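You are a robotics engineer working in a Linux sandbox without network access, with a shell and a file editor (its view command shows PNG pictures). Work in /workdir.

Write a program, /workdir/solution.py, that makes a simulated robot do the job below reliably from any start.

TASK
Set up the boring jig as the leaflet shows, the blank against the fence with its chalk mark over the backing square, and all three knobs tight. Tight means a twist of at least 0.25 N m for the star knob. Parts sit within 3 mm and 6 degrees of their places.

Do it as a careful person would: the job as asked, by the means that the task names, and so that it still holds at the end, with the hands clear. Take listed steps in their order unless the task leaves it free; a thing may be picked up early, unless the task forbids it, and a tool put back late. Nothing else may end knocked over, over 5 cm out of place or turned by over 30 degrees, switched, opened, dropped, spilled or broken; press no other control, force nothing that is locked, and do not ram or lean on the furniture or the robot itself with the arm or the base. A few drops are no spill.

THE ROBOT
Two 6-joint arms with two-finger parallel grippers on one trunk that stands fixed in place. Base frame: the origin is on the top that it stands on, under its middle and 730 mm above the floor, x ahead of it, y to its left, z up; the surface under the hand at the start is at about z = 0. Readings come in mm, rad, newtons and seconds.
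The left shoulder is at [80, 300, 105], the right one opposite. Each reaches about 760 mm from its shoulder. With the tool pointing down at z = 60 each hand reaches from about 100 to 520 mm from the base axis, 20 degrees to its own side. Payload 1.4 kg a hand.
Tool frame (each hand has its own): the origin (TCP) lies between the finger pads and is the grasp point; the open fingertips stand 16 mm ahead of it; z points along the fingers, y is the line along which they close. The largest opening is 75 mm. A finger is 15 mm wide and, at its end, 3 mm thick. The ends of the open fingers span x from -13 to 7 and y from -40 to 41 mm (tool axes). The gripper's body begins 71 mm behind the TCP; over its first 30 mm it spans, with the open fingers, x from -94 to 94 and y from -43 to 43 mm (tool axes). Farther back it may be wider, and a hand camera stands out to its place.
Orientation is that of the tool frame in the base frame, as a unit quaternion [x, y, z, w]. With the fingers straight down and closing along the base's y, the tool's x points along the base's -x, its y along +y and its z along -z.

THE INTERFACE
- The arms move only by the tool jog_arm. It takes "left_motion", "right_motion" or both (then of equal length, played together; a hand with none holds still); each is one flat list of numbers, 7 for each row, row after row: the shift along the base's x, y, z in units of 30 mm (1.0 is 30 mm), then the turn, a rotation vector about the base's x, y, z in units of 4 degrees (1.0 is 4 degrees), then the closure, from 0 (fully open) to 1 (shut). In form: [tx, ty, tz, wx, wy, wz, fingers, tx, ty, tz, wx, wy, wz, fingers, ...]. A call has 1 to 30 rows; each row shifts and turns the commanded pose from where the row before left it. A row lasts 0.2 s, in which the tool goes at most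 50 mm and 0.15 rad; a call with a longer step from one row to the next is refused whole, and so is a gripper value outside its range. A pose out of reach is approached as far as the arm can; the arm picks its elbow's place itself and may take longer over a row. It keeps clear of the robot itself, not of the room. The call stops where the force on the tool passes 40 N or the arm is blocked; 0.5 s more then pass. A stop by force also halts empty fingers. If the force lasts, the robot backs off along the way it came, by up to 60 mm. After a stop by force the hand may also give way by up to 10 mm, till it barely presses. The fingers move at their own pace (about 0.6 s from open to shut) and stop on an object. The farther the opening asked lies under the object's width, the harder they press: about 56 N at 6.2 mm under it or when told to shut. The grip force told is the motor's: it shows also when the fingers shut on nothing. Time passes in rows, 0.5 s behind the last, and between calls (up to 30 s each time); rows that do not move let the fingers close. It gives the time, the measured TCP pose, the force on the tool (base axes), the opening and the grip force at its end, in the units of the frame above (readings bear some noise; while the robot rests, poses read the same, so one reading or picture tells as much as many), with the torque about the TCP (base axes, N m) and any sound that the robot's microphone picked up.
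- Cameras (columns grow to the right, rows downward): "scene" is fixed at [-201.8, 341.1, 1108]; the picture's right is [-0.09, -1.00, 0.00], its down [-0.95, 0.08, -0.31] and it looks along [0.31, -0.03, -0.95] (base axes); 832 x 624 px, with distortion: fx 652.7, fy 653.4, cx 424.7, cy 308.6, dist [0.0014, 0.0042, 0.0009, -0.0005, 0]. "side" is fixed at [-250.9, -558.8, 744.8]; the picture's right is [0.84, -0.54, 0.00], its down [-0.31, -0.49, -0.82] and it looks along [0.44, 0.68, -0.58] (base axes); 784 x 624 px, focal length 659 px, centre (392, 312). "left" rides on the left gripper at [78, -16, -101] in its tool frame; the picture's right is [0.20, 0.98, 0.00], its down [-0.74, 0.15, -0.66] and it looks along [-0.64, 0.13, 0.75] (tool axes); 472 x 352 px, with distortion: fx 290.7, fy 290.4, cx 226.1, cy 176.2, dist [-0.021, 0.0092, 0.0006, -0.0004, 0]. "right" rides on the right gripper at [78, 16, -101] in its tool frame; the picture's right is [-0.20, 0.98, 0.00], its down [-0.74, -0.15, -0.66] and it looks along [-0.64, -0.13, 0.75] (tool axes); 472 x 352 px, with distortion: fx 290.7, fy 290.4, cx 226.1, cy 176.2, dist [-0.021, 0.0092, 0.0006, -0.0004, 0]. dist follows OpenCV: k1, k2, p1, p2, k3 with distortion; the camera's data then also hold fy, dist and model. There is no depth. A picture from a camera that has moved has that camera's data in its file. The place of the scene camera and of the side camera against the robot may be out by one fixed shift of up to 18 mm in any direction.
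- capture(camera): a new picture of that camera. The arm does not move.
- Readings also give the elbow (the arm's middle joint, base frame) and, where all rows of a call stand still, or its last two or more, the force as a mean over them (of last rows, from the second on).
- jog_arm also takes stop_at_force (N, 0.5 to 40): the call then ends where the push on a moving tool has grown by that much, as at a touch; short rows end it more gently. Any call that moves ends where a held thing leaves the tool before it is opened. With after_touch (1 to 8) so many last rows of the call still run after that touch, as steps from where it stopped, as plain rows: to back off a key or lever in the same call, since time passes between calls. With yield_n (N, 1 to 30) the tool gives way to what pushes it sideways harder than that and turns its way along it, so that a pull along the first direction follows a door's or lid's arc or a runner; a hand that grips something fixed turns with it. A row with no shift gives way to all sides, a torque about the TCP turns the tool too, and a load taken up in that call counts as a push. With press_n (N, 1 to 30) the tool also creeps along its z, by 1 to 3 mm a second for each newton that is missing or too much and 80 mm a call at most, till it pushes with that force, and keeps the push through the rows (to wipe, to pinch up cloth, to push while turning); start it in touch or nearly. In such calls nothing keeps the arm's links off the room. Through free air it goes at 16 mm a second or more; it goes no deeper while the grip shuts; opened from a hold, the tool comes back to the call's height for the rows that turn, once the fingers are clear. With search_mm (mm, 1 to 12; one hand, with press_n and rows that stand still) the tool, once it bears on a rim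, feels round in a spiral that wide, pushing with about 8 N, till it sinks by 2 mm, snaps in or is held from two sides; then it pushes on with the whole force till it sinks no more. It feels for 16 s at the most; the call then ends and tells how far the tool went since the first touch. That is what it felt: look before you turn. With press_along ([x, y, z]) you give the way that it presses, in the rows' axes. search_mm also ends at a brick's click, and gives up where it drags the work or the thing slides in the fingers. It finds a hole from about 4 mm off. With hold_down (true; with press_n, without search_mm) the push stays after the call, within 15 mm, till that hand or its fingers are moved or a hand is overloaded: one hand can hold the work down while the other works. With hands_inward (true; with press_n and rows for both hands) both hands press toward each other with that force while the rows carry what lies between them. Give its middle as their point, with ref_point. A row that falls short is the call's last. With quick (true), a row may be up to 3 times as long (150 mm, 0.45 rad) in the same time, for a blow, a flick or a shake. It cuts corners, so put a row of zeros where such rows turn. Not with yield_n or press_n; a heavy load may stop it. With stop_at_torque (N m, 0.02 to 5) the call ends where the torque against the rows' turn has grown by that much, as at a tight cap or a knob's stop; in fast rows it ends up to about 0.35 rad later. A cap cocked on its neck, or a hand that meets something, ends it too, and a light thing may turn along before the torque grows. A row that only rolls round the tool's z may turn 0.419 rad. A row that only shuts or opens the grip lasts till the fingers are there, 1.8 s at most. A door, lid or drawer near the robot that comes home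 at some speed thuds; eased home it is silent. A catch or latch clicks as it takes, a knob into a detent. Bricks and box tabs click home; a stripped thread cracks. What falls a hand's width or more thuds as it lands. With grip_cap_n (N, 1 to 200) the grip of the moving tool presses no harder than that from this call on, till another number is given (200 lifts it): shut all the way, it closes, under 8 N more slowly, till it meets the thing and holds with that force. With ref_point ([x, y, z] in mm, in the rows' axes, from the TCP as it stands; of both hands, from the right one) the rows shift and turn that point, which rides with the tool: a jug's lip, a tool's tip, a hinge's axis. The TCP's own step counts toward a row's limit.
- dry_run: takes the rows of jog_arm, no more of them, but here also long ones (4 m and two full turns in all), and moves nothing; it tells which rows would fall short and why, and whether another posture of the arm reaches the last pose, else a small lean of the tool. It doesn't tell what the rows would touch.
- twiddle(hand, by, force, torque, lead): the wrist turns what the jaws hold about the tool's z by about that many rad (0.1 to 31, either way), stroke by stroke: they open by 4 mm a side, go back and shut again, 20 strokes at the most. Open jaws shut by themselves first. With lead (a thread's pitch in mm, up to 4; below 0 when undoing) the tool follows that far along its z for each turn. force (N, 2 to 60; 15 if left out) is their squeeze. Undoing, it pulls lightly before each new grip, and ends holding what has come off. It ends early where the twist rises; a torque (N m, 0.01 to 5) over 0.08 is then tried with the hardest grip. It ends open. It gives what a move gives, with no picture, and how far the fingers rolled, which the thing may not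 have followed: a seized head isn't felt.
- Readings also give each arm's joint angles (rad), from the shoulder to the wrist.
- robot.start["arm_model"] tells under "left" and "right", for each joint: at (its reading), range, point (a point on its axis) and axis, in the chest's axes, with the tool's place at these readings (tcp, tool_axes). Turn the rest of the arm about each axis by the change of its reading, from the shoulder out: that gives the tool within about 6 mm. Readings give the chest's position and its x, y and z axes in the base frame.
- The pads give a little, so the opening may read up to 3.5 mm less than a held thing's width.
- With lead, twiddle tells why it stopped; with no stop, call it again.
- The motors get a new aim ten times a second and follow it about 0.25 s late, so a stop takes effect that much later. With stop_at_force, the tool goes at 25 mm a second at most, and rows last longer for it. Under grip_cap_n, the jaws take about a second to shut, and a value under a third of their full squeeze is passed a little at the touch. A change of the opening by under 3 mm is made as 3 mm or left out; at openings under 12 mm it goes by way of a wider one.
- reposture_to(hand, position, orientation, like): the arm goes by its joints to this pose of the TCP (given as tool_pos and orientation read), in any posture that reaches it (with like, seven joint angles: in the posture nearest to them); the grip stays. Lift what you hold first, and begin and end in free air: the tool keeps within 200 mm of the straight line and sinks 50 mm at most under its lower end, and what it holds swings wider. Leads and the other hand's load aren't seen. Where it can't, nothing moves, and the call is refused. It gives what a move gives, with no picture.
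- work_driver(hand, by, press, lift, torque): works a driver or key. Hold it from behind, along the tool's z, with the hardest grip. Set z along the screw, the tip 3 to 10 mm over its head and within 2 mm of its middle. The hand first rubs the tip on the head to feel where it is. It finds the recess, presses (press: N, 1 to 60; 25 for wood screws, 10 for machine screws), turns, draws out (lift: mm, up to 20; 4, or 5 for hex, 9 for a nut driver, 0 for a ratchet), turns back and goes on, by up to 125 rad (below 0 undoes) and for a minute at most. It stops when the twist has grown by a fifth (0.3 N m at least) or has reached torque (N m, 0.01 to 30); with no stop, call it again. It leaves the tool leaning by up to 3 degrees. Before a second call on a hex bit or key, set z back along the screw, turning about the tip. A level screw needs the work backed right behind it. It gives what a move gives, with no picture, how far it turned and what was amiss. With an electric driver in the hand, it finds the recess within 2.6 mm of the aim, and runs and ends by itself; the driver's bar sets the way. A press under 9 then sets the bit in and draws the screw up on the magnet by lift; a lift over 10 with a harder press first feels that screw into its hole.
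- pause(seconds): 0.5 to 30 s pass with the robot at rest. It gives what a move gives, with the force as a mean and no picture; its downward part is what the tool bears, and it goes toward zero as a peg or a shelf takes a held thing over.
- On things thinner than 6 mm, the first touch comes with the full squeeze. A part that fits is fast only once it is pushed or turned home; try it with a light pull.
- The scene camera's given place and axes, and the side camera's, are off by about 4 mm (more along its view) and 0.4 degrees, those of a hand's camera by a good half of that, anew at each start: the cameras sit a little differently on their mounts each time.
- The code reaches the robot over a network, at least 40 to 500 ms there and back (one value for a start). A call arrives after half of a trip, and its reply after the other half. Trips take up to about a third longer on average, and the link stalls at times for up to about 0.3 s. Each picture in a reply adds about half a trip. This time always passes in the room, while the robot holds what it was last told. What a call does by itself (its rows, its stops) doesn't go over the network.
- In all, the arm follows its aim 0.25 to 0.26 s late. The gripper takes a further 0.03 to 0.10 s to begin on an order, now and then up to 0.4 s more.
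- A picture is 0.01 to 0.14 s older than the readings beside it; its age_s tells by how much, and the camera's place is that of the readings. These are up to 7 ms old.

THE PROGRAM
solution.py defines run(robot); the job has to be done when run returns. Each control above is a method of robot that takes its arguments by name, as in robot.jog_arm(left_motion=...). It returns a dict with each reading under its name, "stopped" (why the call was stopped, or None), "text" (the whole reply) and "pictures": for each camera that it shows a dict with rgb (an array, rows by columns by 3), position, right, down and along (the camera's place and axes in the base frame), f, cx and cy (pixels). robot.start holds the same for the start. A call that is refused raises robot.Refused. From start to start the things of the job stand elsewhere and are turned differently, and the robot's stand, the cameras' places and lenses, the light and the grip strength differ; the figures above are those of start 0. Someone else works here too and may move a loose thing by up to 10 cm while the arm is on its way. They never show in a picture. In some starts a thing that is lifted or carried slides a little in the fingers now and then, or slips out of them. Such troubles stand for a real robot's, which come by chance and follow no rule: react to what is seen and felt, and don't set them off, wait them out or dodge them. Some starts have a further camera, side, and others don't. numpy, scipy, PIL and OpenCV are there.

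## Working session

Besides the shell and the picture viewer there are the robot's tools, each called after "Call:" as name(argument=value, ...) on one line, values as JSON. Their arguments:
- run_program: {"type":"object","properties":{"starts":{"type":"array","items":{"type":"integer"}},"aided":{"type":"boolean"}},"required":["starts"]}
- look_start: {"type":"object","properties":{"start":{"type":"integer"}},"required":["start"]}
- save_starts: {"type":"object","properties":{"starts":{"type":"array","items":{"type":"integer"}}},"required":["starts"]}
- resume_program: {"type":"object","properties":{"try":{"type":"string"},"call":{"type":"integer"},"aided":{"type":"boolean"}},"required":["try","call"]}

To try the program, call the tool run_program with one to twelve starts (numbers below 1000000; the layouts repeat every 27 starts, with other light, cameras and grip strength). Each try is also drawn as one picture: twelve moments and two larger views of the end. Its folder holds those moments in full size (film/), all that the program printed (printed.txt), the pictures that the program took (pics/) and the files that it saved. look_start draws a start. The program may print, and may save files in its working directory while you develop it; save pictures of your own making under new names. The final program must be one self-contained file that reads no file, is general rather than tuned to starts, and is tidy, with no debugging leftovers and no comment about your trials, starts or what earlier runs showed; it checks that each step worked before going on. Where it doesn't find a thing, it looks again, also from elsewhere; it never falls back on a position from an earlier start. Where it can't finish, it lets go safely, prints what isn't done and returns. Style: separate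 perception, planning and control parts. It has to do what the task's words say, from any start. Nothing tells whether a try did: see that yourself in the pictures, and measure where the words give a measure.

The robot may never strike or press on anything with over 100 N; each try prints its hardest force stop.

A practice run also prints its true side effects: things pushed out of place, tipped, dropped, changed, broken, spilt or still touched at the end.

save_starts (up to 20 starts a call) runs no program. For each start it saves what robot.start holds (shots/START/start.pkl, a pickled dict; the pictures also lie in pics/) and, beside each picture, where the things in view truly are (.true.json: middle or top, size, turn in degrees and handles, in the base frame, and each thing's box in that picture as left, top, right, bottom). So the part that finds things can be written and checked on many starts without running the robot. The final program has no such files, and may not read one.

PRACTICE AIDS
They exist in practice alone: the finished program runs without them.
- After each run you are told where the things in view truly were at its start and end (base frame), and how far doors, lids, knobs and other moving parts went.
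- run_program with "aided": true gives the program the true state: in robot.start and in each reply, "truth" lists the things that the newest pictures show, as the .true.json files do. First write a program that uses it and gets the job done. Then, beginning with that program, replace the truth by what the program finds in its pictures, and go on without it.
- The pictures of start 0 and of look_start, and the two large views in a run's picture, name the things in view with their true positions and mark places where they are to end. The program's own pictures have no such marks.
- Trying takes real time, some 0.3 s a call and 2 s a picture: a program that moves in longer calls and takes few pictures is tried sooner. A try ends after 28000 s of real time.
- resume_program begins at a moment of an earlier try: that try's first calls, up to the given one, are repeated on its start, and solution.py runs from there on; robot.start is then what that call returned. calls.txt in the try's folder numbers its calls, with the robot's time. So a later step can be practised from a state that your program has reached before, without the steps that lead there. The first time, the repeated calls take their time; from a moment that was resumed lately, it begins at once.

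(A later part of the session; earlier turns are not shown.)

```bash
cd /workdir && cat src/9_arm.py src/B_job.py
```

```text
# ======================================================================================
# Control: one arm
# ======================================================================================

class Trouble(Exception):
    """A step did not work out; it may be tried again."""


class Arm:
    """Moves one arm by true tool poses and keeps its latest readings."""
    SHAKE = np.array([.6, .5, -.5, .5, .5, .5]) * DEG

    def __init__(self, robot, side):
        self.robot, self.side, self.sign = robot, side, SIDES[side]
        self.model = ArmModel(self.sign)
        self.slack, self.swing = 0., robot.start[side + "_joint angles"][0]
        self.read(robot.start)
        self.aim = self.read_pose
        self.trim, self.lessons = np.zeros(6), 0
        self.asked_opening = FULL_OPENING
        self.load, self.held, self.width = None, None, 0.

    def read(self, reply):
        """Takes in a reply; the tool's position refines the joint angles, which come coarsely rounded."""
        self.posture = [float(angle) for angle in reply[self.side + "_joint angles"]]
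        q = np.delete(self.posture, 2)
        slopes = position_slopes(q, self.sign)
        miss = reply[self.side + "_tool_pos"] - link_frames(q, self.sign)[6][:3, 3]
        q = q + slopes.T @ np.linalg.solve(slopes @ slopes.T + 1e4 * np.eye(3), miss)
        self.read_pose = link_frames(q, self.sign)[6]
        play = self.model.SWING_PLAY
        self.slack, self.swing = np.clip(self.slack - (q[0] - self.swing), -play, play), q[0]
        self.joints = q + np.r_[self.slack, np.zeros(5)]
        self.opening = reply[self.side + "_opening"]
        self.force = np.array(reply[self.side + "_contact_force"])
        self.torque = np.array(reply[self.side + "_torque"])
        self.reply = reply  #DEV

    @property
    def tool(self):
        return self.model.tool(self.joints)

    @property
    def load_points(self):
        """Points on the held thing in the tool frame, or None."""
        return self.load and apply(self.held, self.load.kind.points)

    def hold(self, thing, T):
        """Notes that the fingers have closed on a thing, which lies at T in the tool frame."""
        self.load, self.held, self.width = thing, T, self.opening

    @property
    def aim_joints(self):
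        q = solve_joints(self.aim, self.sign)
        return self.joints if q is None else q

    def joints_for(self, T):
        q = self.model.joints_for(T)
        if q is None:
            raise Trouble("a pose is out of reach")
        return q

    def rows(self, path, opening):
        """The motion argument that leads from the present aim through joint poses, and the aim that it ends at."""
        rows, aim = [], self.aim
        for q in path:
            T = link_frames(q, self.sign)[6]
            step, aim = difference(T, aim), T
            rows += [*step[3:] / 30, *step[:3] / (4 * DEG), 1 - opening / FULL_OPENING]
        return {self.side + "_motion": [float(value) for value in rows]}, aim

    def may_reach(self, above, q, opening):
        """Asks the robot whether its guard lets the arm come down to a pose."""
        over = np.r_[above[0], 0, 1.6, 1.45, np.pi / 2, above[5]]
        path = np.vstack([np.linspace(self.aim_joints, over, 5)[1:], np.linspace(over, above, 4)[1:],
                          np.linspace(above, q + (q - above) * 0.1, 3)[1:]])
        answer = self.robot.dry_run(**self.rows(path, opening)[0])
        log('    dry run', answer["text"][:90])  #DEV
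        return f" {len(path)} (" not in answer["text"]

    def play(self, path, **options):
        """Sends the arm through joint poses, one to a row; tells whether it ran to the end."""
        for first in range(0, len(path), 30):
            part, start = path[first:first + 30], self.aim_joints
            motion, aim = self.rows(part, self.asked_opening)
            try:
                reply = self.robot.jog_arm(**motion, **options)
            except self.robot.Refused as refusal:
                raise Trouble(f"a move was refused ({refusal})") from refusal
            self.read(reply)
            done = not reply["stopped"] and distance(aim, self.read_pose) < 25
            if done:
                self.aim = aim
            elif "measured one" in (reply["stopped"] or ""):
                self.aim = self.read_pose
            else:  # the aim has stayed on the path, as far along it as the arm got
                trail = np.vstack([np.linspace(a, b, 10) for a, b in zip([start, *part], part)])
                q = min(trail, key=lambda q: np.linalg.norm(q - self.trim - self.joints))
                self.aim = link_frames(q, self.sign)[6]
            if not done: log('   stopped:', reply["stopped"], distance(aim, self.read_pose), self.force)  #DEV
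            if self.load and self.opening < self.width - 6:
                raise Trouble(f"the {self.load.kind.name} has slipped")
            if not done:
                return False
        return True

    def arrive(self, path):
        """Plays a path and ends it with a fading shake, so that friction and play leave the joints at their aims."""
        done = self.play(path[:-1] + [path[-1] + self.SHAKE * (-1) ** k * (1 - k / 6) for k in range(7)])
        self.slack, self.joints = 0., np.r_[self.swing, self.joints[1:]]
        return done

    def travel(self, waypoints):
        """Moves through joint waypoints in free air."""
        path, start = [], self.aim_joints
        for q in waypoints:
            q = q + self.trim
            probes = [link_frames(start + (q - start) * k / 8, self.sign)[6] for k in range(9)]
            steps = np.array([difference(b, a) for a, b in zip(probes, probes[1:])])
            longest = max(np.linalg.norm(steps[:, 3:], axis=1).max() / 34,
                          np.linalg.norm(steps[:, :3], axis=1).max() / 0.115)
            path += list(np.linspace(start, q, int(8 * longest) + 2)[1:])
            start = q
        if not self.arrive(path):
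            self.rest()
            raise Trouble("the arm was stopped on its way")
        log('    travel', len(path), (self.aim - self.read_pose)[:3, 3])  #DEV
        self.lessons = 0
        self.learn(waypoints[-1])

    def learn(self, goal):
        """Trims the aims by what the joints are short of a goal in free air, more warily each time."""
        if distance(self.aim, self.read_pose) > 12:
            self.trim, self.lessons = np.zeros(6), 0
            self.rest()
        else:
            change = (goal - self.joints) * max(1 / (self.lessons + 1.6), 0.25)
            self.trim = np.clip(self.trim + np.clip(change, -0.6 * DEG, 0.6 * DEG), -1.5 * DEG, 1.5 * DEG)
            self.lessons += 1

    def rest(self):
        """Commands the pose that the arm is in, so that the aim is known again."""
        log('   adrift', (self.aim - self.read_pose)[:3, 3], self.force)  #DEV
        self.aim = self.read_pose
        with contextlib.suppress(self.robot.Refused):
            self.read(self.robot.reposture_to(
                hand=self.side, position=self.aim[:3, 3].tolist(), like=self.posture,
                orientation=Rotation.from_matrix(self.aim[:3, :3]).as_quat().tolist()))
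            log('   rested', (self.aim - self.read_pose)[:3, 3])  #DEV

    def aims(self, poses):
        return [self.joints_for(T) + self.trim for T in poses]

    def line(self, T, pace):
        """The joint aims along a straight line from where the tool is to T."""
        start = self.tool
        step = difference(T, start)
        count = int(max(np.linalg.norm(step[3:]) / pace, np.linalg.norm(step[:3]) / 0.1)) + 1
        return self.aims(nudged(start, step * k / count) for k in range(1, count + 1))

    def glide(self, T, pace=10., **options):
        """Moves the tool along a straight line; tells whether it ran to the end."""
        return self.play(self.line(T, pace), **options)

    def ease(self, T, pace=10.):
        return self.arrive(self.line(T, pace))

    def settle(self, T, tolerance=0.7, tries=3):
        """Brings the tool to T in free air."""
        for _ in range(tries):
            self.ease(T)
            miss = (T - self.tool)[:3, 3]
            log('    settle', miss, np.degrees(self.trim))  #DEV
            self.learn(self.joints_for(T))
            if np.linalg.norm(miss * (1, 1, 0.5)) < tolerance:
                break

    def creep(self, T, tolerance=1.3):
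        """Brings the tool to T and makes up what it is short by plain steps, which friction keeps from overshooting."""
        self.ease(T)
        aim = T
        for _ in range(3):
            miss = (T - self.tool)[:3, 3]
            log('    creep', miss, self.force)  #DEV
            if np.linalg.norm(miss) < tolerance:
                break
            aim = shifted(aim, np.clip(miss, -2.5, 2.5))
            self.play(self.aims([aim]))

    def lifts_freely(self):
        """Pulls upward lightly; tells whether the hand rose, and stops pulling if it did not."""
        before = self.tool
        self.glide(shifted(before, UP * 7), 4)
        log('    pull', (self.tool - before)[:3, 3], self.force, self.torque[2], self.opening)  #DEV
        if (self.tool - before)[2, 3] > 2.7:
            return True
        self.glide(before)
        return False

    def grip(self, opening):
        if opening != self.asked_opening:
            self.asked_opening = float(np.clip(opening, 0, FULL_OPENING))
            self.play([self.aim_joints])
# ======================================================================================
# Control: the job
# ======================================================================================

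class Job:
    """Works through the leaflet."""
    ATTEMPTS = 7

    def __init__(self, robot):
        self.hands = Hands(robot)
        self.world, self.eyes, self.planner = self.hands.world, self.hands.eyes, self.hands.planner
        self.steps = leaflet_steps()
        self.parts = {}  # by step, the part that was last brought to it
        self.done = 0

    def first_views(self):
        """The views of the fixed cameras that show the base; if none does, the arms are moved out of their way."""
        eyes, world = self.eyes, self.world
        for choice in (None, 0, 6):
            for arm in self.hands.arms if choice is not None else ():
                self.hands.park(arm, choice)
            views = []
            for camera in eyes.fixed_cameras:
                view = eyes.fixed_view(camera, self.hands.robot.start["pictures"][camera] if choice is None else None)
                seen = eyes.base_in(view, world.base and world.base.T)
                if seen is not None:
                    if world.base is None:
                        world.set_base(levelled(seen, BASE_HEIGHT))
                    eyes.register(camera, view, seen)
                    views.append(view)
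            if views:
                return views
        raise Trouble("the base is not to be seen")

    def survey(self):
        """Finds the base, the leaflet and all parts, and calibrates the nearer arm."""
        eyes, world = self.eyes, self.world
        views = self.first_views()
        eyes.find_leaflet(views)
        for view in views:
            eyes.scan(view, eyes.missing())
        arm = min(self.hands.arms, key=lambda arm: np.linalg.norm(shoulder(arm.sign) - world.base.T[:3, 3] - (0, 60, 0)))
        self.persist(self.hands.prepare, arm)
        for view, _, _ in itertools.islice(self.outlooks(), len(views)):
            eyes.scan(view, STOCK)
        self.search([kind for kind in STOCK if kind is not HOLDER])
        log('survey', [(t.kind.name[-5:], *t.T[:3, 3].astype(int).tolist(), round(float(t.merit), 2)) for t in world.things], [k.name for k in eyes.missing()])  #DEV

    def outlooks(self):
        """Views in which to seek, as (view, middle, radius): of the fixed cameras first, then of the hands."""
        base = self.world.base.T[:3, 3]
        for choice in (0, 6):
            for arm in self.hands.arms:
                if abs(shoulder(arm.sign)[1] - base[1]) < 520:
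                    with contextlib.suppress(Trouble):
                        self.hands.park(arm, choice)
            for camera in self.eyes.corrections:
                yield self.eyes.fixed_view(camera), None, (310, 480)
        for x, y in ((-190, 0), (-190, -170), (-190, 170), (0, 260), (190, 260), (160, 0), (0, 0), (0, -280),
                     (160, -280), (-190, -340), (-190, 340), (0, 420)):
            with contextlib.suppress(Trouble):
                for view in itertools.islice(self.hands.views_of(base + (x, y, -BASE_HEIGHT)), 1):
                    yield view, base + (x, y, 0), 150

    def search(self, kinds):
        """Looks from one place after another until none of the kinds is missing."""
        def lacking():
            return [kind for kind in self.eyes.missing() if kind in kinds]

        for view, middle, radius in self.outlooks() if lacking() else ():
            self.eyes.scan(view, self.eyes.missing(), middle, radius)
            self.eyes.scan(view, lacking(), middle, radius, thorough=True)
            snap(view, 'search', [(t.kind.shape, t.T) for t in self.world.things])  #DEV
            log('  search', [kind.name for kind in lacking()])  #DEV
            if not lacking():
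                return

    def choose(self, kind):
        """The loose thing of a kind that promises the least trouble."""
        if not self.world.loose(kind):
            self.search([kind])
        if not self.world.loose(kind):
            raise Trouble(f"no {kind.name} is to be seen")
        thing = max(self.world.loose(kind), key=lambda thing: thing.T[2, 2] + thing.merit / 10 - 0.4 * thing.attempts)
        thing.attempts += 1
        return thing

    def bring(self, step):
        """Takes a part to its seat, by way of pushes and stopovers if one grasp does not do; gives the arm that did it."""
        hands = self.hands
        thing = self.parts[step] = self.choose(step.kind)
        for _ in range(8):
            hands.inspect(thing)
            move = self.planner.next_move(thing, step) or self.planner.haul(thing)
            if move is None:
                raise Trouble(f"no grasp reaches the {step.kind.name}")
            log(' plan', move.arm.side, *((move.grasp.pitch, move.cost, move.opening, move.step is step, move.depth, move.stop[:3, 3]) if isinstance(move, Plan) else ('haul', move.shift)))  #DEV
            if hands.prepare(move.arm):
                continue
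            if isinstance(move, Push):
                hands.push(thing, move)
                continue
            hands.carry(thing, move, to_seat=move.step is step)
            if thing.seat is not None:
                return move.arm
        raise Trouble(f"the {step.kind.name} does not get to its place")

    def fit(self, step):
        """Does what is left of a step, and checks it by the twist of a knob or else by sight."""
        part = self.parts.get(step)
        if step.kind is BLANK and part and part.seat is None and in_place(part.T, self.world.base.T @ step.seat, 14, 8):
            part.seat = inverse(self.world.base.T) @ levelled(part.T, BASE_HEIGHT + step.seat[2, 3])
        arm = self.bring(step) if part is None or part.seat is None else self.planner.nearest_arm(part)
        part = self.parts[step]
        if step.kind is KNOB:
            return self.hands.tighten(part, step.seat)
        if step.kind is BLANK:
            arm = self.hands.push_home(part, step.seat)
        self.hands.check(arm, part)

    def persist(self, action, subject):
        """Does something, anew after a trouble."""
        for attempts_left in reversed(range(self.ATTEMPTS)):
            try:
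                return action(subject)
            except Trouble as trouble:
                log('TROUBLE', trouble)  #DEV
                if not attempts_left:
                    raise
                print(f"Trying again: {trouble}.")

    def work(self):
        if self.world.base is None:  #DEV
            self.survey()  #DEV
        #FINAL self.survey()
        for step in self.steps[self.done:]:
            if self.done in (SKIP(self) if callable(SKIP) else SKIP):  #DEV
                self.done += 1  #DEV
                continue  #DEV
            checkpoint(self.hands, done=self.done)  #DEV
            log('STEP', step.name)  #DEV
            self.planner.shunned.clear()
            self.persist(self.fit, step)
            self.done += 1

    def clear_hands(self):
        for arm in self.hands.arms:
            with contextlib.suppress(Trouble):
                self.hands.open_wide(arm)
                if arm.model.calibrated:
                    self.hands.park(arm)


def run(robot):
    job = Job(robot)
    try:
        job.work()
        print("The jig is set up.")
    except Trouble as trouble:
        print(f"Stopped: {trouble}. Not done: {', '.join(step.name for step in job.steps[job.done:])}.")
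    finally:
        job.clear_hands()
```

```bash
cd /workdir && cat src/A_skills.py
```

```text
# ======================================================================================
# Control: going and looking
# ======================================================================================

class Scout:
    """Moves the arms through free air and looks at things."""

    def __init__(self, robot):
        self.robot = robot
        self.world = World()
        self.arms = [Arm(robot, side) for side in SIDES]
        self.eyes = Eyes(robot, self.arms, self.world)
        self.planner = Planner(self.arms, self.world)
        for arm in self.arms:
            arm.model.mount = inverse(arm.read_pose) @ camera_pose(robot.start["pictures"][arm.side])

    def route(self, arm, goal):
        return self.planner.route(arm, goal, max(arm.opening, arm.asked_opening), arm.load_points)

    def go(self, arm, goal):
        """Travels to a joint pose; the other arm makes way if it has to."""
        path = self.route(arm, goal) if self.planner.apart(arm, goal) > 40 else None
        if path is None:
            self.park(self.planner.other(arm))
            path = self.route(arm, goal)
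        if path is None or self.planner.apart(arm, goal) < 15:
            raise Trouble("there is no free way for the arm")
        arm.travel(path)

    def park(self, arm, choice=0):
        poses = self.planner.parking(arm)
        for goal in poses[choice:] + poses[:choice]:
            if np.abs(goal - arm.joints).max() < 0.05:
                return
            path = self.route(arm, goal)
            if path:
                return arm.travel(path)

    def open_wide(self, arm):
        """Opens the fingers fully, after rising as far as it takes for them to have room."""
        if arm.asked_opening < FULL_OPENING:
            rise = self.planner.headroom(arm)
            if rise:
                arm.glide(shifted(arm.tool, UP * rise))
            arm.grip(FULL_OPENING)

    def view_from(self, arm, tool):
        """Takes the open hand to a pose and gives its camera's view."""
        self.open_wide(arm)
        self.go(arm, arm.joints_for(tool))
        return self.eyes.hand_view(arm)

    def prepare(self, arm):
        """Calibrates an arm before its first work; tells whether that was needed."""
        if arm.model.calibrated:
            return False
        self.open_wide(arm)
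        shots = []
        for goal in self.planner.calibration_poses(arm):
            with contextlib.suppress(Trouble):
                self.go(arm, goal)
                shots.append(self.eyes.shot(arm))
        if not shots or not self.eyes.calibrate(arm, shots):
            raise Trouble(f"the {arm.side} hand's camera did not find the base")
        return True

    def views_of(self, point, subject=None):
        """Hand camera views of a point from one viewpoint after another, each unlike those before it."""
        def effort(arm):
            return np.linalg.norm(point[:2] - shoulder(arm.sign)[:2]) + (0 if arm.model.calibrated else 300)

        for arm in sorted(self.arms, key=effort):
            if arm.load is None and effort(arm) < 700 and next(self.planner.viewpoints(arm, point, left_out=[subject]), None):
                self.prepare(arm)
                self.open_wide(arm)
                tried = []
                for _, goal in self.planner.viewpoints(arm, point, left_out=[subject]):
                    eye = arm.model.tool(goal) @ arm.model.mount
                    if len(tried) < 4 and all(distance(eye, other) > 70 for other in tried):
                        tried.append(eye)
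                        with contextlib.suppress(Trouble):
                            self.go(arm, goal)
                            yield self.eyes.hand_view(arm)

    def inspect(self, thing):
        """Looks closely at a loose thing; if no hand's camera gets a view of it, that is left to the hand that comes for it."""
        views = 0
        for view in itertools.islice(self.views_of(thing.T[:3, 3], thing), 2):
            views += 1
            if self.eyes.study(view, thing):
                return
        if views:
            self.world.forget(thing)
            raise Trouble(f"the {thing.kind.name} is not where it was")

    def find_base(self, arm):
        """Seeks the base anew with the fixed cameras."""
        self.park(arm)
        for camera in self.eyes.corrections:
            seen = self.eyes.base_in(self.eyes.fixed_view(camera), self.world.base.T, 130)
            log('  find base', camera, None if seen is None else difference(seen, self.world.base.T))  #DEV
            if seen is not None:
                return self.world.set_base(levelled(seen, BASE_HEIGHT))
        raise Trouble("the base is not to be seen")

    def check(self, arm, part):
        """Makes sure by sight that a part is in its seat; if it is not, it counts as loose again."""
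        doubts = []
        for view in itertools.islice(itertools.chain([self.eyes.hand_view(arm)], self.views_of(part.T[:3, 3], part)), 3):
            seen = self.eyes.seen_at(view, part) if self.eyes.track_base(view) else None
            snap(view, 'check', [(part.kind.shape, part.T)] + ([(part.kind.shape, seen.T)] if seen else []), self.eyes.blockers(part))  #DEV
            if seen and seen.support and in_place(seen.T, part.T):
                return
            doubts += [seen] if seen else []
        if len(doubts) > 1:
            part.T, part.seat = max(doubts, key=lambda seen: seen.support).T, None
            raise Trouble(f"the {part.kind.name} is not in its seat")


# ======================================================================================
# Control: handling things
# ======================================================================================

# Where to try a part that does not go in at once, round by round: along and across the fingers' faces.
PECKS = (((0, 0), (0, 0), (.9, 0), (-.9, 0)), ((0, 0), (0, .9), (0, -.9), (1.7, 0), (-1.7, 0)),
         ((0, 0), (1, 1), (-1, -1), (1, -1), (-1, 1)), ((0, 0), (2.6, 0), (-2.6, 0), (0, 1.7), (0, -1.7)))
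PRESS = 7  # how far the soft arm aims beyond what it is to touch


class Hands(Scout):
    """Takes, puts, pushes and screws."""

    # ---- taking

    def come_over(self, arm, thing, tool, rise):
        """Brings the open hand over a tool pose at a thing and looks; gives that pose for where the thing then is."""
        before = thing.T
        self.planner.shunned.append(tool)
        view = self.view_from(arm, shifted(tool, UP * rise))
        if thing.seat is not None:
            if not self.eyes.track_base(view):
                self.find_base(arm)
                raise Trouble("the base does not show clearly")
        elif not self.eyes.study(view, thing):
            raise Trouble(f"the {thing.kind.name} is not under the hand")
        thing.T = nearest_alike(thing.kind, thing.T, before)
        if not in_place(thing.T, before, 12, 15):
            self.planner.shunned.pop()
            raise Trouble(f"the {thing.kind.name} has moved")
        return thing.T @ inverse(before) @ tool

    def come_down(self, arm, tool, rise, opening):
        """Lowers the fingers to a tool pose."""
        arm.grip(opening)
        arm.settle(shifted(tool, UP * rise * 0.6), 1, 2)
        arm.creep(tool)
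        if distance(arm.tool, tool) > 3.5:
            arm.glide(shifted(tool, UP * rise))
            raise Trouble("the fingers met something on their way down")

    def take(self, thing, plan):
        arm, grasp = plan.arm, plan.grasp
        rise = pick_rise(thing, thing.T @ grasp.T)
        tool = self.come_over(arm, thing, thing.T @ grasp.T, rise)
        self.come_down(arm, tool, rise, plan.opening)
        held = inverse(arm.tool) @ thing.T
        arm.grip(0)
        log('    gripped', arm.opening, grasp.width, arm.reply[arm.side + '_grip_force'])  #DEV
        if not -6.5 < arm.opening - grasp.width < 4.5:
            self.withdraw(arm, plan.opening, rise)
            raise Trouble(f"the fingers did not close on the {thing.kind.name}")
        self.planner.shunned.pop()
        self.world.forget(thing)
        arm.hold(thing, shifted(held, (0, inverse(grasp.T)[1, 3] - held[1, 3], 0)))
        arm.glide(shifted(tool, UP * rise))

    def withdraw(self, arm, opening, rise):
        """Opens a little, rises clear and opens fully."""
        arm.grip(opening)
        arm.glide(shifted(arm.tool, UP * rise))
        self.open_wide(arm)

    # ---- putting

    def goal(self, plan, nudge=offset()):
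        """The tool pose that brings the held thing to its stop, or to an offset from that."""
        base = self.world.base.T
        return base @ nudged(plan.stop, nudge) @ inverse(plan.arm.held)

    def sight(self, plan, closely):
        """Looks at the base and, if closely, at how the thing lies in the fingers; tells whether the base showed."""
        arm = plan.arm
        kind, view = arm.load.kind, self.eyes.hand_view(arm)
        arm.load.T = arm.tool @ arm.held
        found = not plan.step.touch or self.eyes.track_base(view, arm.load.solids())
        if closely:
            fit = self.eyes.in_hand(view, arm)
            if fit.support > 0.3:
                arm.held = nearest_alike(kind, inverse(arm.tool) @ fit.T, arm.held)
        snap(view, 'sight' if found else 'lost', [(kind.shape, arm.tool @ arm.held), (BASE.shape, self.world.base.T)], self.world.fitted())  #DEV
        return found

    def hover(self, plan):
        """Brings the held thing over its place and looks, anew if the place turns out to be elsewhere."""
        arm, rise = plan.arm, UP * (plan.depth + LOOK_RISE)
        for _ in range(3):
            above = shifted(self.goal(plan), rise)
            if not in_place(arm.tool, above, 8, 8):
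                self.go(arm, arm.joints_for(above))
            checkpoint(self, plan=plan)  #DEV
            if not self.sight(plan, closely=True):
                self.find_base(arm)
            elif distance(shifted(self.goal(plan), rise), above) < 14:
                return
        raise Trouble(f"the place of the {arm.load.kind.name} does not show clearly")

    def above_touch(self, plan):
        """How far the held thing is above the height at which it can first touch."""
        return (plan.arm.tool - self.goal(plan))[2, 3] - plan.depth

    def take_as_touching(self, plan):
        """Moves the held thing along the camera's line of sight, which pictures leave open, so that it just touches."""
        arm = plan.arm
        ray = arm.tool[:3, :3] @ (arm.model.mount - arm.held)[:3, 3]
        arm.held = inverse(arm.tool) @ shifted(arm.tool @ arm.held, -ray * (self.above_touch(plan) + 0.2) / ray[2])

    def gauge(self, plan):
        """Sets the held thing down just beside its place, to learn by touch how it lies in the fingers."""
        arm, goal = plan.arm, self.goal(plan)
        beside = shifted(goal, UP * plan.depth + goal[:3, 1] * np.copysign(6, -goal[:3, 1] @ self.world.base.T[:3, 1]))
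        arm.ease(shifted(beside, UP * 6))
        for press in (PRESS - 1, PRESS + 4):
            arm.ease(shifted(beside, -UP * press), 4)
            log('    gauge', (arm.tool - beside)[:3, 3], arm.force)  #DEV
            if self.above_touch(plan) > 3 - press:
                self.take_as_touching(plan)
                break
        arm.glide(shifted(arm.tool, UP * 5))

    def enter(self, plan, spots, gauged):
        """Pecks at one spot after another until the held thing sinks in or its thread takes; tells whether it did."""
        arm = plan.arm
        for i, spot in enumerate(spots):
            def touch():
                goal = self.goal(plan)
                return shifted(goal, spot[0] * np.cross(goal[:3, 1], UP) + spot[1] * goal[:3, 1] + UP * plan.depth)

            arm.settle(shifted(touch(), UP * 3.5), 0.6 if i else 1.5, 2)
            if not i:
                self.sight(plan, closely=False)
                if np.abs(arm.tool - touch())[:2, 3].max() > 0.5:
                    arm.settle(shifted(touch(), UP * 3.5), 0.6, 2)
            arm.ease(shifted(touch(), -UP * PRESS), 4)
            log('    peck', spot, (arm.tool - touch())[:3, 3], arm.force)  #DEV
            if gauged and self.above_touch(plan) > 0.6:
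                self.take_as_touching(plan)
            elif plan.step.kind is KNOB:
                arm.play(arm.aims(swung(shifted(touch(), -UP * 4), (self.world.base.T @ plan.stop)[:3, 3], angle)
                                  for angle in np.linspace(0, plan.step.onward[-1][2], 13)[1:]), stop_at_torque=0.35)
                if not arm.lifts_freely():
                    return True
                continue
            elif self.above_touch(plan) < -min(2.5, 0.55 * plan.depth):
                return True
            arm.glide(shifted(arm.tool, UP * 4))
        return False

    def lower(self, plan):
        """Lowers a thing that has entered its place; tells whether it came near enough to its stop."""
        arm, goal = plan.arm, self.goal(plan)
        for _ in range(int(plan.depth / 8) + 3):
            before = (arm.tool - goal)[2, 3]
            if before < 0.6:
                break
            arm.ease(shifted(goal, UP * max(before - 9, -3)), 4)
            log('    lower', (arm.tool - goal)[:3, 3], arm.force)  #DEV
            if before - (arm.tool - goal)[2, 3] < 0.3:
                break
        return (arm.tool - goal)[2, 3] < plan.step.leeway

    def let_go(self, arm, seat=None):
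        """Leaves the held thing where it is, fitted at a seat or else loose."""
        thing, arm.load = arm.load, None
        thing.T, thing.seat = arm.tool @ arm.held if seat is None else self.world.base.T @ seat, seat
        self.world.things.append(thing)
        arm.glide(shifted(arm.tool, UP * 0.5))
        self.withdraw(arm, max(arm.width + 1.5, arm.opening + 1.5) + RELEASE, pick_rise(thing, arm.tool))

    def lay_down(self, plan):
        """Sets the held thing down loose at the plan's stop."""
        thing = plan.arm.load
        self.hover(plan)
        self.lower(plan)
        self.let_go(plan.arm)
        thing.T = pose((self.world.base.T @ plan.step.seat)[:3, :3], thing.T[:3, 3])

    def put(self, plan):
        """Brings the held thing to its seat, a knob onto the start of its thread, and lets go."""
        arm, step, kind = plan.arm, plan.step, plan.step.kind
        gauged = kind.shape.radius < 60
        self.planner.shunned.append(self.goal(plan))
        for spots in PECKS:
            self.hover(plan)
            if gauged:
                self.gauge(plan)
            if self.enter(plan, spots, gauged) and (kind is KNOB or self.lower(plan)):
                break
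            arm.ease(shifted(arm.tool, UP * (LOOK_RISE - self.above_touch(plan))))
        else:
            raise Trouble(f"the {kind.name} does not go into its place")
        self.planner.shunned.pop()
        if kind is KNOB:  # under a twist, the fingers come to lie on two lobes each
            closing = self.world.base.T[:3, :3].T @ arm.tool[:3, 1]
            yaw = np.arctan2(-closing[0], closing[1]) + (30 * DEG if arm.opening > 39 else 0)
            return self.let_go(arm, pose(rot_z(yaw), plan.stop[:3, 3]))
        last = offset()
        for last in step.onward:
            arm.glide(self.goal(plan, last), 2.5)
            log('    onward', difference(arm.tool, self.goal(plan, last))[3:], arm.force)  #DEV
        if kind is PIN:  # pushed outward, the pins leave the blank the most room
            arm.ease(self.goal(plan, offset(x=2.5 * np.sign(plan.stop[0, 3]))))
        end = nudged(plan.stop, last)
        self.let_go(arm, shifted(end, UP * (step.seat - end)[2, 3]))

    def free_hand(self, plan):
        """After a trouble: lays down what the hand still holds, or notes about where it fell."""
        arm, thing = plan.arm, plan.arm.load
        with contextlib.suppress(Trouble):
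            arm.width = arm.opening
            if arm.opening > 1 and arm.lifts_freely():
                arm.glide(shifted(arm.tool, UP * np.clip(LOOK_RISE - self.above_touch(plan), 0, 55)))
                return self.lay_down(self.planner.way_back(plan))
        if arm.load:
            with contextlib.suppress(Trouble):
                at = (arm.tool @ arm.held)[:3, 3]
                fall = apply(arm.tool @ arm.held, thing.kind.points)[:, 2].min() - self.world.floors(at)[0]
                if arm.opening > 1:
                    arm.glide(shifted(arm.tool, -UP * (fall + 2)), stop_at_force=10)
                else:
                    arm.held = inverse(arm.tool) @ shifted(arm.tool @ arm.held, -UP * fall)
            self.let_go(arm)

    def carry(self, thing, plan, to_seat):
        """Takes a thing and puts it in its seat or lays it down; come what may, the hand ends empty."""
        try:
            self.take(thing, plan)
            self.put(plan) if to_seat else self.lay_down(plan)
        finally:
            if plan.arm.load:
                log('FREE HAND', plan.arm.opening, repr(sys.exc_info()[1]))  #DEV
                self.free_hand(plan)

    # ---- pushing and screwing

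    def push(self, thing, push, beyond=0):
        """Pushes a thing with shut fingers; aiming beyond the end of its way presses it against what stops it."""
        arm, before = push.arm, thing.T
        start = self.come_over(arm, thing, push.start, PUSH_RISE)
        shift = (thing.T @ inverse(before))[:3, :3] @ push.shift
        try:
            self.come_down(arm, start, PUSH_RISE, 0)
            arm.glide(shifted(start, shift + unit(shift) * (PUSH_GAP + beyond)), 3)
            log('    pushed', (arm.tool - start)[:3, 3] @ unit(shift) - PUSH_GAP - np.linalg.norm(shift), arm.force)  #DEV
            thing.T = shifted(thing.T, shift)
            self.planner.shunned.pop()
            arm.glide(shifted(arm.tool, -unit(shift) * 7))
            arm.glide(shifted(arm.tool, UP * PUSH_RISE))
        finally:
            self.open_wide(arm)

    def push_home(self, part, seat):
        """Pushes a part on the base against the fence; gives the arm that did it."""
        shift = self.world.base.T[:3, 1] * max((seat - part.seat)[1, 3], 1)
        while True:
            push = self.planner.push(part, shift, asides=(0, 10, 20))
            if push is None:
                raise Trouble(f"the fingers have no room to push the {part.kind.name}")
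            if not self.prepare(push.arm):
                break
        self.push(part, push, beyond=6)
        part.seat, part.T = seat, self.world.base.T @ seat
        return push.arm

    def tighten(self, knob, seat):
        """Runs a knob that is on its thread down to the seat and tightens it."""
        while True:
            wrench = self.planner.wrench(knob)
            if wrench is None:
                raise Trouble("the wrist has no room to turn the star knob")
            arm, grasp, span = wrench
            if not self.prepare(arm):
                break
        log(' wrench', arm.side, grasp.pitch, np.degrees(span))  #DEV
        rise = pick_rise(knob, knob.T @ grasp.T)
        tool = self.come_over(arm, knob, knob.T @ grasp.T, rise)
        self.come_down(arm, tool, rise, KNOB_OPENING)
        screwing = Screwing(arm, tool, knob.T[:3, 3], span, (knob.seat - seat)[2, 3])
        try:
            screwing.finish()
        finally:
            knob.seat = nudged(knob.seat, offset(z=-screwing.sunk(screwing.turned), yaw=screwing.angle / DEG))
            knob.T = self.world.base.T @ knob.seat
            self.withdraw(arm, KNOB_OPENING, rise)


class Screwing:
    """Turns a knob down its stud stroke by stroke; angles count from the pose in which it is first gripped."""
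    LOBE = 60 * DEG
    TIGHT = 0.6  # N m as read; the wrist's own friction makes up about 0.15 of it

    def __init__(self, arm, tool, centre, span, length):
        self.arm, self.tool, self.centre, self.length = arm, tool, centre, length
        self.low, self.high = span
        self.angle = self.turned = 0.

    def sunk(self, turned):
        return min(turned / (2 * np.pi) * THREAD_PITCH, self.length)

    def swing(self, angle, holding, **options):
        """Turns the hand to an angle; tells whether it got there."""
        steps = np.linspace(0, angle - self.angle, int(abs(angle - self.angle) / 0.135) + 2)[1:]
        poses = [shifted(swung(self.tool, self.centre, self.angle + step), -UP * self.sunk(self.turned - holding * step))
                 for step in steps]
        done = self.arm.play(self.arm.aims(poses), **options)
        if not done:
            angle += turn_of(self.arm.tool[:3, :3] @ poses[-1][:3, :3].T)[2]
            angle += 2 * np.pi * (angle < self.low - 0.2)
        self.turned += holding * (self.angle - angle)
        self.angle = angle
        log('    swing', done, np.degrees(angle), self.turned / 2 / np.pi, (self.arm.tool - self.tool)[:3, 3], self.arm.torque[2], self.arm.opening)  #DEV
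        return done

    def grip(self):
        """Goes back by whole lobes as far as the wrist can, and grips."""
        self.arm.grip(KNOB_OPENING)
        lobes = (self.high - self.angle + 0.02) // self.LOBE
        if lobes > 0 and not self.swing(self.angle + lobes * self.LOBE, False):
            raise Trouble("the hand was stopped on its way round the star knob")
        if distance(self.arm.aim, self.arm.read_pose) > 7:
            self.arm.rest()
            self.swing(self.angle, False)
        self.arm.grip(0)
        if not 33 < self.arm.opening < 44:
            raise Trouble("the fingers did not close on the star knob")

    def finish(self):
        """Runs the knob down in long strokes until the twist rises, then tightens it in short steps."""
        self.grip()
        snug, twists = False, [0.]
        while self.turned < 2 * np.pi * (self.length / THREAD_PITCH + 3):
            if self.angle - self.low < 9 * DEG:
                self.grip()
            if snug:
                self.swing(self.angle - 7 * DEG, True)
                twists.append(self.arm.torque[2])
                if twists[-1] > self.TIGHT and twists[-2] > 0.7 * self.TIGHT:
                    return self.swing(self.angle + 4 * DEG, True)
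                snug = len(twists) < 6 or max(twists[-3:]) > 0.3
            else:
                snug, twists = not self.swing(self.low, True, stop_at_torque=0.3), [0.]
        raise Trouble("the star knob does not get tight")
```

```bash
cd /workdir && cat dev_tail.py build.py t_ck.py fn.sh m.py t_v.py
```

```text
import sys, pickle, io, time, base64, zlib, os
np.set_printoptions(linewidth=200, suppress=True, precision=2)
_LOG = []; _REC = []; SKIP = ()
def log(*a):
    if not _REC and "LOUD" not in os.environ: return
    if not _LOG: _LOG.append(open('log.txt', 'w'))
    print('%d/%.0f' % (_REC[0].n, _REC[0].t) if _REC else '', *[round(float(x), 2) if isinstance(x, (float, np.floating)) else x for x in a], file=_LOG[0], flush=True)
def show(T): return np.r_[T[:3, 3], np.degrees(turn_of(T[:3, :3]))]
def keep(name, *data):
    if _REC: pickle.dump(data, open(name + '.pkl', 'wb'))
def overlay(view, things, zoom=1.5, others=()):
    im = cv2.resize(view.rgb[..., ::-1], None, fx=zoom, fy=zoom, interpolation=cv2.INTER_CUBIC)
    for c in cv2.findContours(view.hidden.astype(np.uint8), cv2.RETR_LIST, cv2.CHAIN_APPROX_SIMPLE)[0]:
        cv2.polylines(im, [(c * zoom).astype(np.int32)], True, (255, 128, 0), 1)
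    for k, (shape, T) in enumerate(things):
        uv = visible_edges(view, shape, T, others)[1]
        for p in uv: cv2.circle(im, tuple(np.round(((p + .5) * zoom - .5) * 16).astype(int).tolist()), 10, ((0, 255, 0), (0, 0, 255))[k % 2], -1, cv2.LINE_AA, 4)
    return im
def snap(view, name, things, others=()):
    if _REC:
        cv2.imwrite('o_%04d_%s.jpg' % (_REC[0].n, name), overlay(view, things, 1.5, others))
        pickle.dump((view.T, view.focal, view.centre, view.lens, view.bench_colour, cv2.imencode('.png', view.rgb)[1], cv2.imencode('.png', view.hidden)[1], [T for _, T in things]), open('v_%04d_%s.pkl' % (_REC[0].n, name), 'wb'))
class Rec:
    def __init__(s, robot, n=0): s._r = robot; s.n = n; s.t = 0; s.start = robot.start; s.Refused = robot.Refused; _REC[:] = [s]
    def __getattr__(s, k):
        f = getattr(s._r, k)
        def g(**a):
            r = f(**a); s.n += 1; s.t = r.get('time', s.t); return r
        return g
class _P(pickle.Pickler):
    def persistent_id(s, o):
        if isinstance(o, Rec): return 'robot'
        if isinstance(o, Kind): return 'kind ' + o.name
        if isinstance(o, type) and globals().get(o.__name__) is o and o.__module__ == Kind.__module__: return 'class ' + o.__name__
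class _U(pickle.Unpickler):
    def persistent_load(s, i):
        if i == 'robot': return _REC[0] if _REC else None
        if i[:5] == 'class': return globals()[i[6:]]
        return next(k for k in list(globals().values()) if isinstance(k, Kind) and k.name == i[5:])
_DONE = [0]
def checkpoint(hands, **extra):
    if not _REC: return
    _DONE[0] = extra.setdefault('done', _DONE[0])
    for a in hands.arms: a.reply = {k: v for k, v in a.reply.items() if k != 'pictures'}
    with open('state_%04d.pkl' % _REC[0].n, 'wb') as f: _P(f).dump(dict(hands=hands, n=_REC[0].n, **extra))
def restore(robot, blob):
    Rec(robot); d = _U(io.BytesIO(zlib.decompress(base64.b64decode(blob)))).load(); _REC[0].n = d['n']
    job = Job.__new__(Job); h = job.hands = d['hands']; job.world, job.eyes, job.planner = h.world, h.eyes, h.planner
    job.parts = {}; job.steps = leaflet_steps(); job.done = _DONE[0] = d['done']
    return job, d
_run = run
def run(robot):
    try:
        if 'STATE' in globals():
            job, d = restore(robot, STATE)
            return experiment(job, d) if 'experiment' in globals() else job.work()
        _run(Rec(robot))
    except SystemExit: log('exit')
    except Exception:
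        import traceback; log(traceback.format_exc()); print(traceback.format_exc()[-300:])
import glob,sys,re,base64,zlib
final='final' in sys.argv
parts=[f for f in sorted(glob.glob('/workdir/src/*.py'))]
text='\n\n'.join(open(f).read().rstrip('\n')+'\n' for f in parts)
dev=text+'\n\n'+open('/workdir/dev_tail.py').read()
open('/workdir/sol.py','w').write(dev)
extra=[a for a in sys.argv[1:] if a.endswith('.py')]
if final: out=''.join(l.replace('#FINAL ','') for l in text.splitlines(True) if not l.rstrip().endswith('#DEV'))
else:
    out=dev+''.join('\n\n'+open(f).read() for f in extra)
    for a in sys.argv[1:]:
        if a.endswith('.pkl'): out+='\nSTATE=%r\n'%base64.b64encode(zlib.compress(open(a,'rb').read()))
        elif '=' in a: out+='\n'+a+'\n'
compile(out,'solution.py','exec')
if 'offline' not in sys.argv: open('/workdir/solution.py','w').write(out)
print(len(out.splitlines()),'lines')
from t_v import *
import sys,sol
sol._LOG[:]=[sys.stdout]; sol.os.environ['LOUD']='1'
L=sol.log
for run in sys.argv[1:]:
    states=sorted(glob.glob('runs/%s/state_*.pkl'%run))
    for f in sorted(glob.glob('runs/%s/v_*_check.pkl'%run)):
        n=int(f.split('v_')[1][:4]); st=[s for s in states if int(s[-8:-4])>=n]
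        if not st or int(st[0][-8:-4])!=n: continue
        d=state(st[0]); h=d['hands']; v,Ts=loadv(f)
        part=[t for t in h.world.things if t.seat is not None][-1]
        if part.kind is KNOB: continue
        print(run[4:],n,end=' +'); h.eyes.seen_at(v,part)
        for s in leaflet_steps()[d['done']:]:
            if s.kind in (WASHER,PIN,HEEL,BAR,BLANK) and (s.kind is not WASHER or any(t.kind is FENCE for t in h.world.jig())):
                t=Thing(s.kind,h.world.base.T@s.seat,seat=s.seat); h.world.things.append(t)
                if len(visible_edges(v,s.kind.shape,t.T,h.eyes.blockers(t))[0])>=30: print(run[4:],n,end=' -'); h.eyes.seen_at(v,t)
                h.world.things.remove(t)
f () 
{ 
    awk -F/ -v a=$2 -v b=$3 '$1+0>=a && $1+0<=b' runs/$1/log.txt | grep -v 'travel\|settle' | cut -c1-${4:-150}
}
import sys,glob,cv2
from mont import mont
# m.py cols scale run:call ...
cols=int(sys.argv[1]); sc=float(sys.argv[2]); ims=[];lab=[]
for a in sys.argv[3:]:
    r,c=a.split(':')
    for k in c.split(','):
        for f in sorted(glob.glob('runs/%s/o_%04d_*.jpg'%(r,int(k))))[:1]:
            im=cv2.imread(f); s=sc*708/im.shape[1]; ims.append(cv2.resize(im,(int(708*sc),int(528*sc)),interpolation=cv2.INTER_AREA)); lab.append(r[4:]+' '+f.split('/o_')[1][:-4])
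mont(ims,cols,'v/a.png',lab)
from sol import *
import pickle, glob
def loadv(f):
    T, focal, centre, lens, bc, png, hid, Ts = pickle.load(open(f,'rb'))
    v = View(dict(rgb=cv2.imdecode(png,1), f=focal[0], fy=focal[1], cx=centre[0], cy=centre[1], dist=lens), T)
    v.hidden = cv2.imdecode(hid,0); v.bench_colour = bc
    return v, Ts
def state(f):
    import sol
    return sol._U(open(f,'rb')).load()
```

```bash
cd /workdir && wc o1.txt && grep ' - ' o1.txt | cut -c1-170 | head -70
```

```text
  218  4832 25118 o1.txt
start1 64 -   seen stop pin 0.06 105 0.0 0.0 [0.34 3.09 0.47] free 0.16 [ 4.01 -6.13  1.34] [ 2.45 -8.17 -0.03]
start1 64 -   seen heel block 0.09 36 0.0 0.0 [-0.08  0.43  0.03] free 0.57 [ 0.05 -1.65  2.59] [14.4   0.32 -5.63]
start1 64 -   seen blank 0.09 310 -0.01 0.32 [-0.77  0.14  0.04] free 0.12 [-1.55 -3.28  1.55] [-1.2   0.9   0.11]
start1 64 -   seen clamp bar 0.05 69 0.0 0.21 [-1.2  -0.36 -0.05] free 0.16 [-1.43 -5.05  2.01] [ 0.68 -0.56  0.45]
start1 90 -   seen washer 0.19 36 0.0 0.0 [-1.04  0.79  0.21] free 0.33 [-0.08 -0.17  6.7 ] [-0.81 -6.97 -0.01]
start1 90 -   seen stop pin 0.23 53 0.0 0.0 [-1.43  3.12  0.65] free 0.5 [-4.36  5.02 -3.06] [-12.1    8.55   0.04]
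start1 90 -   seen blank 0.25 280 0.02 0.22 [-0.35 -0.01 -0.05] free 0.38 [-0.52  0.58  7.44] [-2.12  2.34 -0.01]
start1 90 -   seen clamp bar 0.15 80 0.0 0.2 [-0.37  0.    0.01] free 0.17 [-0.39 -0.64  0.47] [-2.42  3.36  0.73]
start11 50 -   seen stop pin 0.04 102 0.0 0.0 [-0.19  0.3  -0.03] free 0.18 [-4.22 -0.55  0.1 ] [-0.57 -2.85  0.  ]
start11 50 -   seen stop pin 0.09 52 0.0 0.0 [ 0.06 -1.52  0.39] free 0.18 [4.54 4.83 0.52] [10.84 -5.1   0.02]
start11 50 -   seen blank 0.1 449 0.03 0.52 [-1.43 -0.1  -0.  ] free 0.19 [-1.8  -1.7   5.99] [ 0.63  3.72 -0.03]
start11 50 -   seen clamp bar 0.09 129 0.0 0.45 [ 0.79 -0.29  0.08] free 0.14 [3.33 2.37 3.82] [ 4.76  0.5  -0.56]
start11 76 -   seen washer 0.17 36 0.0 0.0 [-0.86  1.03  0.36] free 0.38 [-0.5   1.42  1.84] [ 5.74  0.71 -0.01]
start11 76 -   seen stop pin 0.08 52 0.0 0.0 [-0.92  0.33  0.14] free 0.21 [4.27 0.37 2.42] [-8.96 -6.09 -0.01]
start11 76 -   seen blank 0.11 213 0.03 0.45 [-0.41 -0.6  -0.14] free 0.31 [-1.65 -4.47  3.43] [-3.48  0.46  1.32]
start11 76 -   seen clamp bar 0.1 171 0.0 0.57 [ 0.12  0.63 -0.08] free 0.14 [-2.62  4.33  2.59] [ 3.42 -1.6  -0.49]
start12 58 -   seen stop pin 0.09 104 0.0 0.0 [0.06 1.32 0.25] free 0.2 [-3.69 -7.67  3.32] [2.79 4.48 0.01]
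start12 58 -   seen heel block 0.11 56 0.02 0.05 [ 0.93 -0.34 -0.07] free 0.31 [-2.45  4.84  1.23] [ 0.12 -2.15 -0.41]
start12 58 -   seen blank 0.13 308 0.01 0.3 [-0.24  0.06 -0.01] free 0.14 [5.45 0.39 2.32] [-0.87  1.6   0.39]
start12 58 -   seen clamp bar 0.07 108 0.0 0.59 [ 0.58 -0.26 -0.06] free 0.17 [-2.87 -4.12 -0.5 ] [ 0.78 -0.48  0.54]
start12 84 -   seen washer 0.17 36 0.0 0.0 [ 0.08 -0.26  0.04] free 0.36 [ 7.2  -1.03  1.13] [-3.89 -8.43  0.02]
start12 84 -   seen heel block 0.09 71 0.0 0.0 [-0.46  0.33  0.01] free 0.25 [ 6.13 -0.84  2.2 ] [-0.58  0.51  4.19]
start12 84 -   seen blank 0.22 252 0.05 0.34 [-0.19 -0.39  0.01] free 0.31 [-0.42  5.86  4.11] [-0.12  1.85  0.03]
start12 84 -   seen clamp bar 0.09 162 0.0 0.7 [ 0.31  0.23 -0.12] free 0.18 [ 1.59 -6.92  0.69] [-0.49 -0.63  1.7 ]
start24 47 -   seen stop pin 0.13 105 0.0 0.0 [-1.52  3.34  0.53] free 0.21 [-3.91 -5.53  0.64] [2.87 4.78 0.01]
start24 47 -   seen heel block 0.16 45 0.01 0.03 [-1.64 -0.13  0.2 ] free 0.38 [-2.09 -4.2   1.89] [ 2.08 -0.6  -2.1 ]
start24 47 -   seen blank 0.11 302 0.03 0.25 [-0.41 -0.73 -0.16] free 0.14 [ 5.73 -0.87  3.18] [-0.73 -0.24 -0.15]
start24 47 -   seen clamp bar 0.06 100 0.0 0.47 [ 0.35 -0.07 -0.14] free 0.16 [-1.57 -4.77  1.51] [-0.02 -0.53  0.28]
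start24 73 -   seen washer 0.22 36 0.0 0.0 [-0.91  1.23  0.38] free 0.37 [-0.25  1.62  1.9 ] [4.59 2.37 0.01]
start24 73 -   seen stop pin 0.11 105 0.0 0.0 [0.13 0.61 0.1 ] free 0.2 [3.98 1.5  1.19] [-2.28  1.62 -0.  ]
start24 73 -   seen blank 0.1 199 0.05 0.3 [ 0.14 -0.16 -0.07] free 0.35 [-2.87 -3.76  1.54] [-3.05  1.69  1.15]
start24 73 -   seen clamp bar 0.1 152 0.0 0.52 [ 0.46 -0.7  -0.14] free 0.12 [-1.89  0.86  3.9 ] [ 1.89 -0.67 -0.03]
start25 54 -   seen stop pin 0.06 105 0.0 0.0 [-0.19 -0.53  0.1 ] free 0.11 [4.24 0.5  1.66] [-1.28  2.    0.01]
start25 54 -   seen stop pin 0.13 52 0.0 0.16 [ 1.29 -1.25  0.56] free 0.36 [-3.32  7.22 -0.39] [15.69 -0.54 -0.05]
start25 54 -   seen heel block 0.18 40 0.03 0.11 [ 0.3   0.11 -0.1 ] free 0.18 [-0.03  0.88 -0.24] [-0.19 -0.24 -2.75]
start25 54 -   seen blank 0.12 450 0.02 0.52 [-0.48 -0.75  0.52] free 0.23 [-0.24  4.08  5.28] [ 2.55  0.25 -0.25]
start25 54 -   seen clamp bar 0.29 164 0.0 0.42 [-0.38 -1.74  1.19] free 0.33 [ 2.66 -1.41  1.45] [ 0.88  0.87 -0.6 ]
start25 83 -   seen washer 0.23 36 0.0 0.0 [ 0.01 -0.63  0.18] free 0.28 [ 0.12 -0.93 -0.22] [ 2.07 -0.32 -0.01]
start25 83 -   seen stop pin 0.13 59 0.0 0.0 [-0.03 -1.38  0.35] free 0.36 [-0.32 -1.26  2.97] [-1.3   7.61 -0.  ]
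start25 83 -   seen heel block 0.17 63 0.0 0.0 [-2.21 -1.04  0.49] free 0.3 [ 3.97 -5.26  2.19] [ 0.5  -0.33  1.91]
start25 83 -   seen blank 0.25 263 0.08 0.35 [-0.77  0.17  0.01] free 0.34 [-1.27  5.71  2.05] [ 1.03  2.99 -0.16]
start25 83 -   seen clamp bar 0.09 168 0.0 0.66 [ 0.35 -0.53  0.05] free 0.16 [ 2.59 -3.91  2.82] [ 0.6  -1.66  1.76]
start3 46 -   seen stop pin 0.07 105 0.0 0.0 [-0.1   0.97  0.21] free 0.18 [-3.75 -4.43 -0.95] [-0.84  4.62  0.01]
start3 46 -   seen heel block 0.18 53 0.06 0.07 [-1.29  0.13  0.25] free 0.43 [-1.76 -4.17  1.79] [ 3.66 -0.03 -3.04]
start3 46 -   seen blank 0.11 312 0.02 0.31 [ 0.54 -0.46 -0.08] free 0.12 [ 0.31 -2.29  7.54] [-0.09  1.26  0.18]
start3 46 -   seen clamp bar 0.06 135 0.0 0.68 [ 0.24  0.14 -0.1 ] free 0.08 [-0.38  0.34 -1.22] [-0.06  0.71  0.18]
start3 75 -   seen washer 0.18 36 0.0 0.0 [-1.19  0.7   0.24] free 0.29 [-1.19  0.97  1.77] [ 6.68 -0.01 -0.02]
start3 75 -   seen stop pin 0.1 52 0.0 0.0 [0.09 0.55 0.15] free 0.2 [ 0.87 -2.17  6.07] [-2.66 -1.37  0.01]
start3 75 -   seen blank 0.12 212 0.04 0.43 [-0.07 -0.58 -0.06] free 0.27 [-1.51 -4.74  3.49] [-3.07  0.24  1.28]
start3 75 -   seen clamp bar 0.09 187 0.0 0.63 [ 0.32  0.88 -0.04] free 0.15 [-1.49  3.15  3.69] [ 3.3  -1.42  0.62]
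start8 79 -   seen stop pin 0.06 104 0.0 0.0 [0.78 1.45 0.31] free 0.19 [-2.15  5.06 -2.17] [ 0.94 -8.38 -0.02]
start8 79 -   seen heel block 0.06 37 0.0 0.0 [ 0.2  -0.38 -0.03] free 0.43 [ 6.21 -4.77  1.33] [ 6.05 -1.26 -0.26]
start8 79 -   seen blank 0.12 313 -0.01 0.33 [-0.41  0.66 -0.09] free 0.14 [-0.59  1.16 -0.6 ] [-0.68  0.11 -0.2 ]
start8 79 -   seen clamp bar 0.06 74 0.0 0.28 [-0.68  0.31  0.04] free 0.19 [ 1.94 -5.66  1.88] [ 0.59 -1.08  0.07]
start8 106 -   seen washer 0.17 36 0.0 0.0 [-0.7   1.    0.28] free 0.35 [0.17 2.17 6.84] [-11.01  -0.68   0.01]
start8 106 -   seen stop pin 0.18 50 0.0 0.0 [-1.55  2.71  0.53] free 0.41 [-3.66 -2.11  1.56] [-11.78   8.53   0.02]
start8 106 -   seen blank 0.23 278 0.02 0.22 [-0.16 -0.36 -0.04] free 0.34 [-0.35 -0.05  7.13] [-1.64  2.35  0.12]
start8 106 -   seen clamp bar 0.13 81 0.0 0.22 [-0.31 -0.17  0.04] free 0.2 [ 4.06 -4.2   2.35] [-1.27 -3.46 -2.62]
start8 147 -   seen stop pin 0.12 53 0.0 0.0 [-0.41 -3.75  0.44] free 0.17 [ 3.34 -2.12  2.51] [ 3.95  0.04 -0.  ]
start8 147 -   seen stop pin 0.2 43 0.0 0.0 [-1.28 -2.35  0.67] free 0.31 [ 1.33 -0.78  2.21] [ 4.41  6.74 -0.01]
start8 147 -   seen blank 0.13 173 0.02 0.53 [ 0.51 -0.28  0.05] free 0.28 [-1.14 -4.88  0.4 ] [-1.36 -0.81  0.1 ]
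start8 147 -   seen clamp bar 0.14 89 -0.0 0.6 [-0.27 -0.11  0.06] free 0.16 [4.18 0.19 1.9 ] [ 1.44  0.6  -0.61]
start9 77 -   seen stop pin 0.1 105 0.0 0.0 [ 2.03 -0.57 -0.15] free 0.22 [ 1.8   0.5  -2.09] [-12.28   2.81   0.08]
start9 77 -   seen blank 0.13 309 -0.01 0.25 [-0.08 -0.23 -0.03] free 0.13 [-0.51 -0.99  0.93] [-1.93  0.25 -0.64]
start9 77 -   seen clamp bar 0.05 74 0.0 0.23 [-0.79  0.32 -0.22] free 0.3 [ 0.23 -0.52  5.71] [-2.19 -3.16 -2.3 ]
start9 123 -   seen washer 0.19 36 0.0 0.0 [-1.32  1.05  0.34] free 0.31 [2.2  2.58 1.54] [ 2.71  1.59 -0.01]
start9 123 -   seen stop pin 0.26 49 0.0 0.0 [-1.21  3.19  0.63] free 0.39 [-3.85  2.87 -0.2 ] [-8.95  9.51  0.04]
start9 123 -   seen blank 0.11 223 0.02 0.13 [ 0.47 -0.83 -0.18] free 0.24 [ 0.75 -0.4   8.53] [-2.11  0.23  0.61]
start9 123 -   seen clamp bar 0.18 53 0.0 0.07 [-0.9   0.29  0.07] free 0.24 [ 6.5  -1.27  1.93] [-0.06 -2.22 -2.12]
start1 89 -   seen washer 0.25 36 0.0 0.0 [-0.31  1.18  0.41] free 0.29 [-4.46 -0.84  2.52] [ 3.98  6.33 -0.  ]
```

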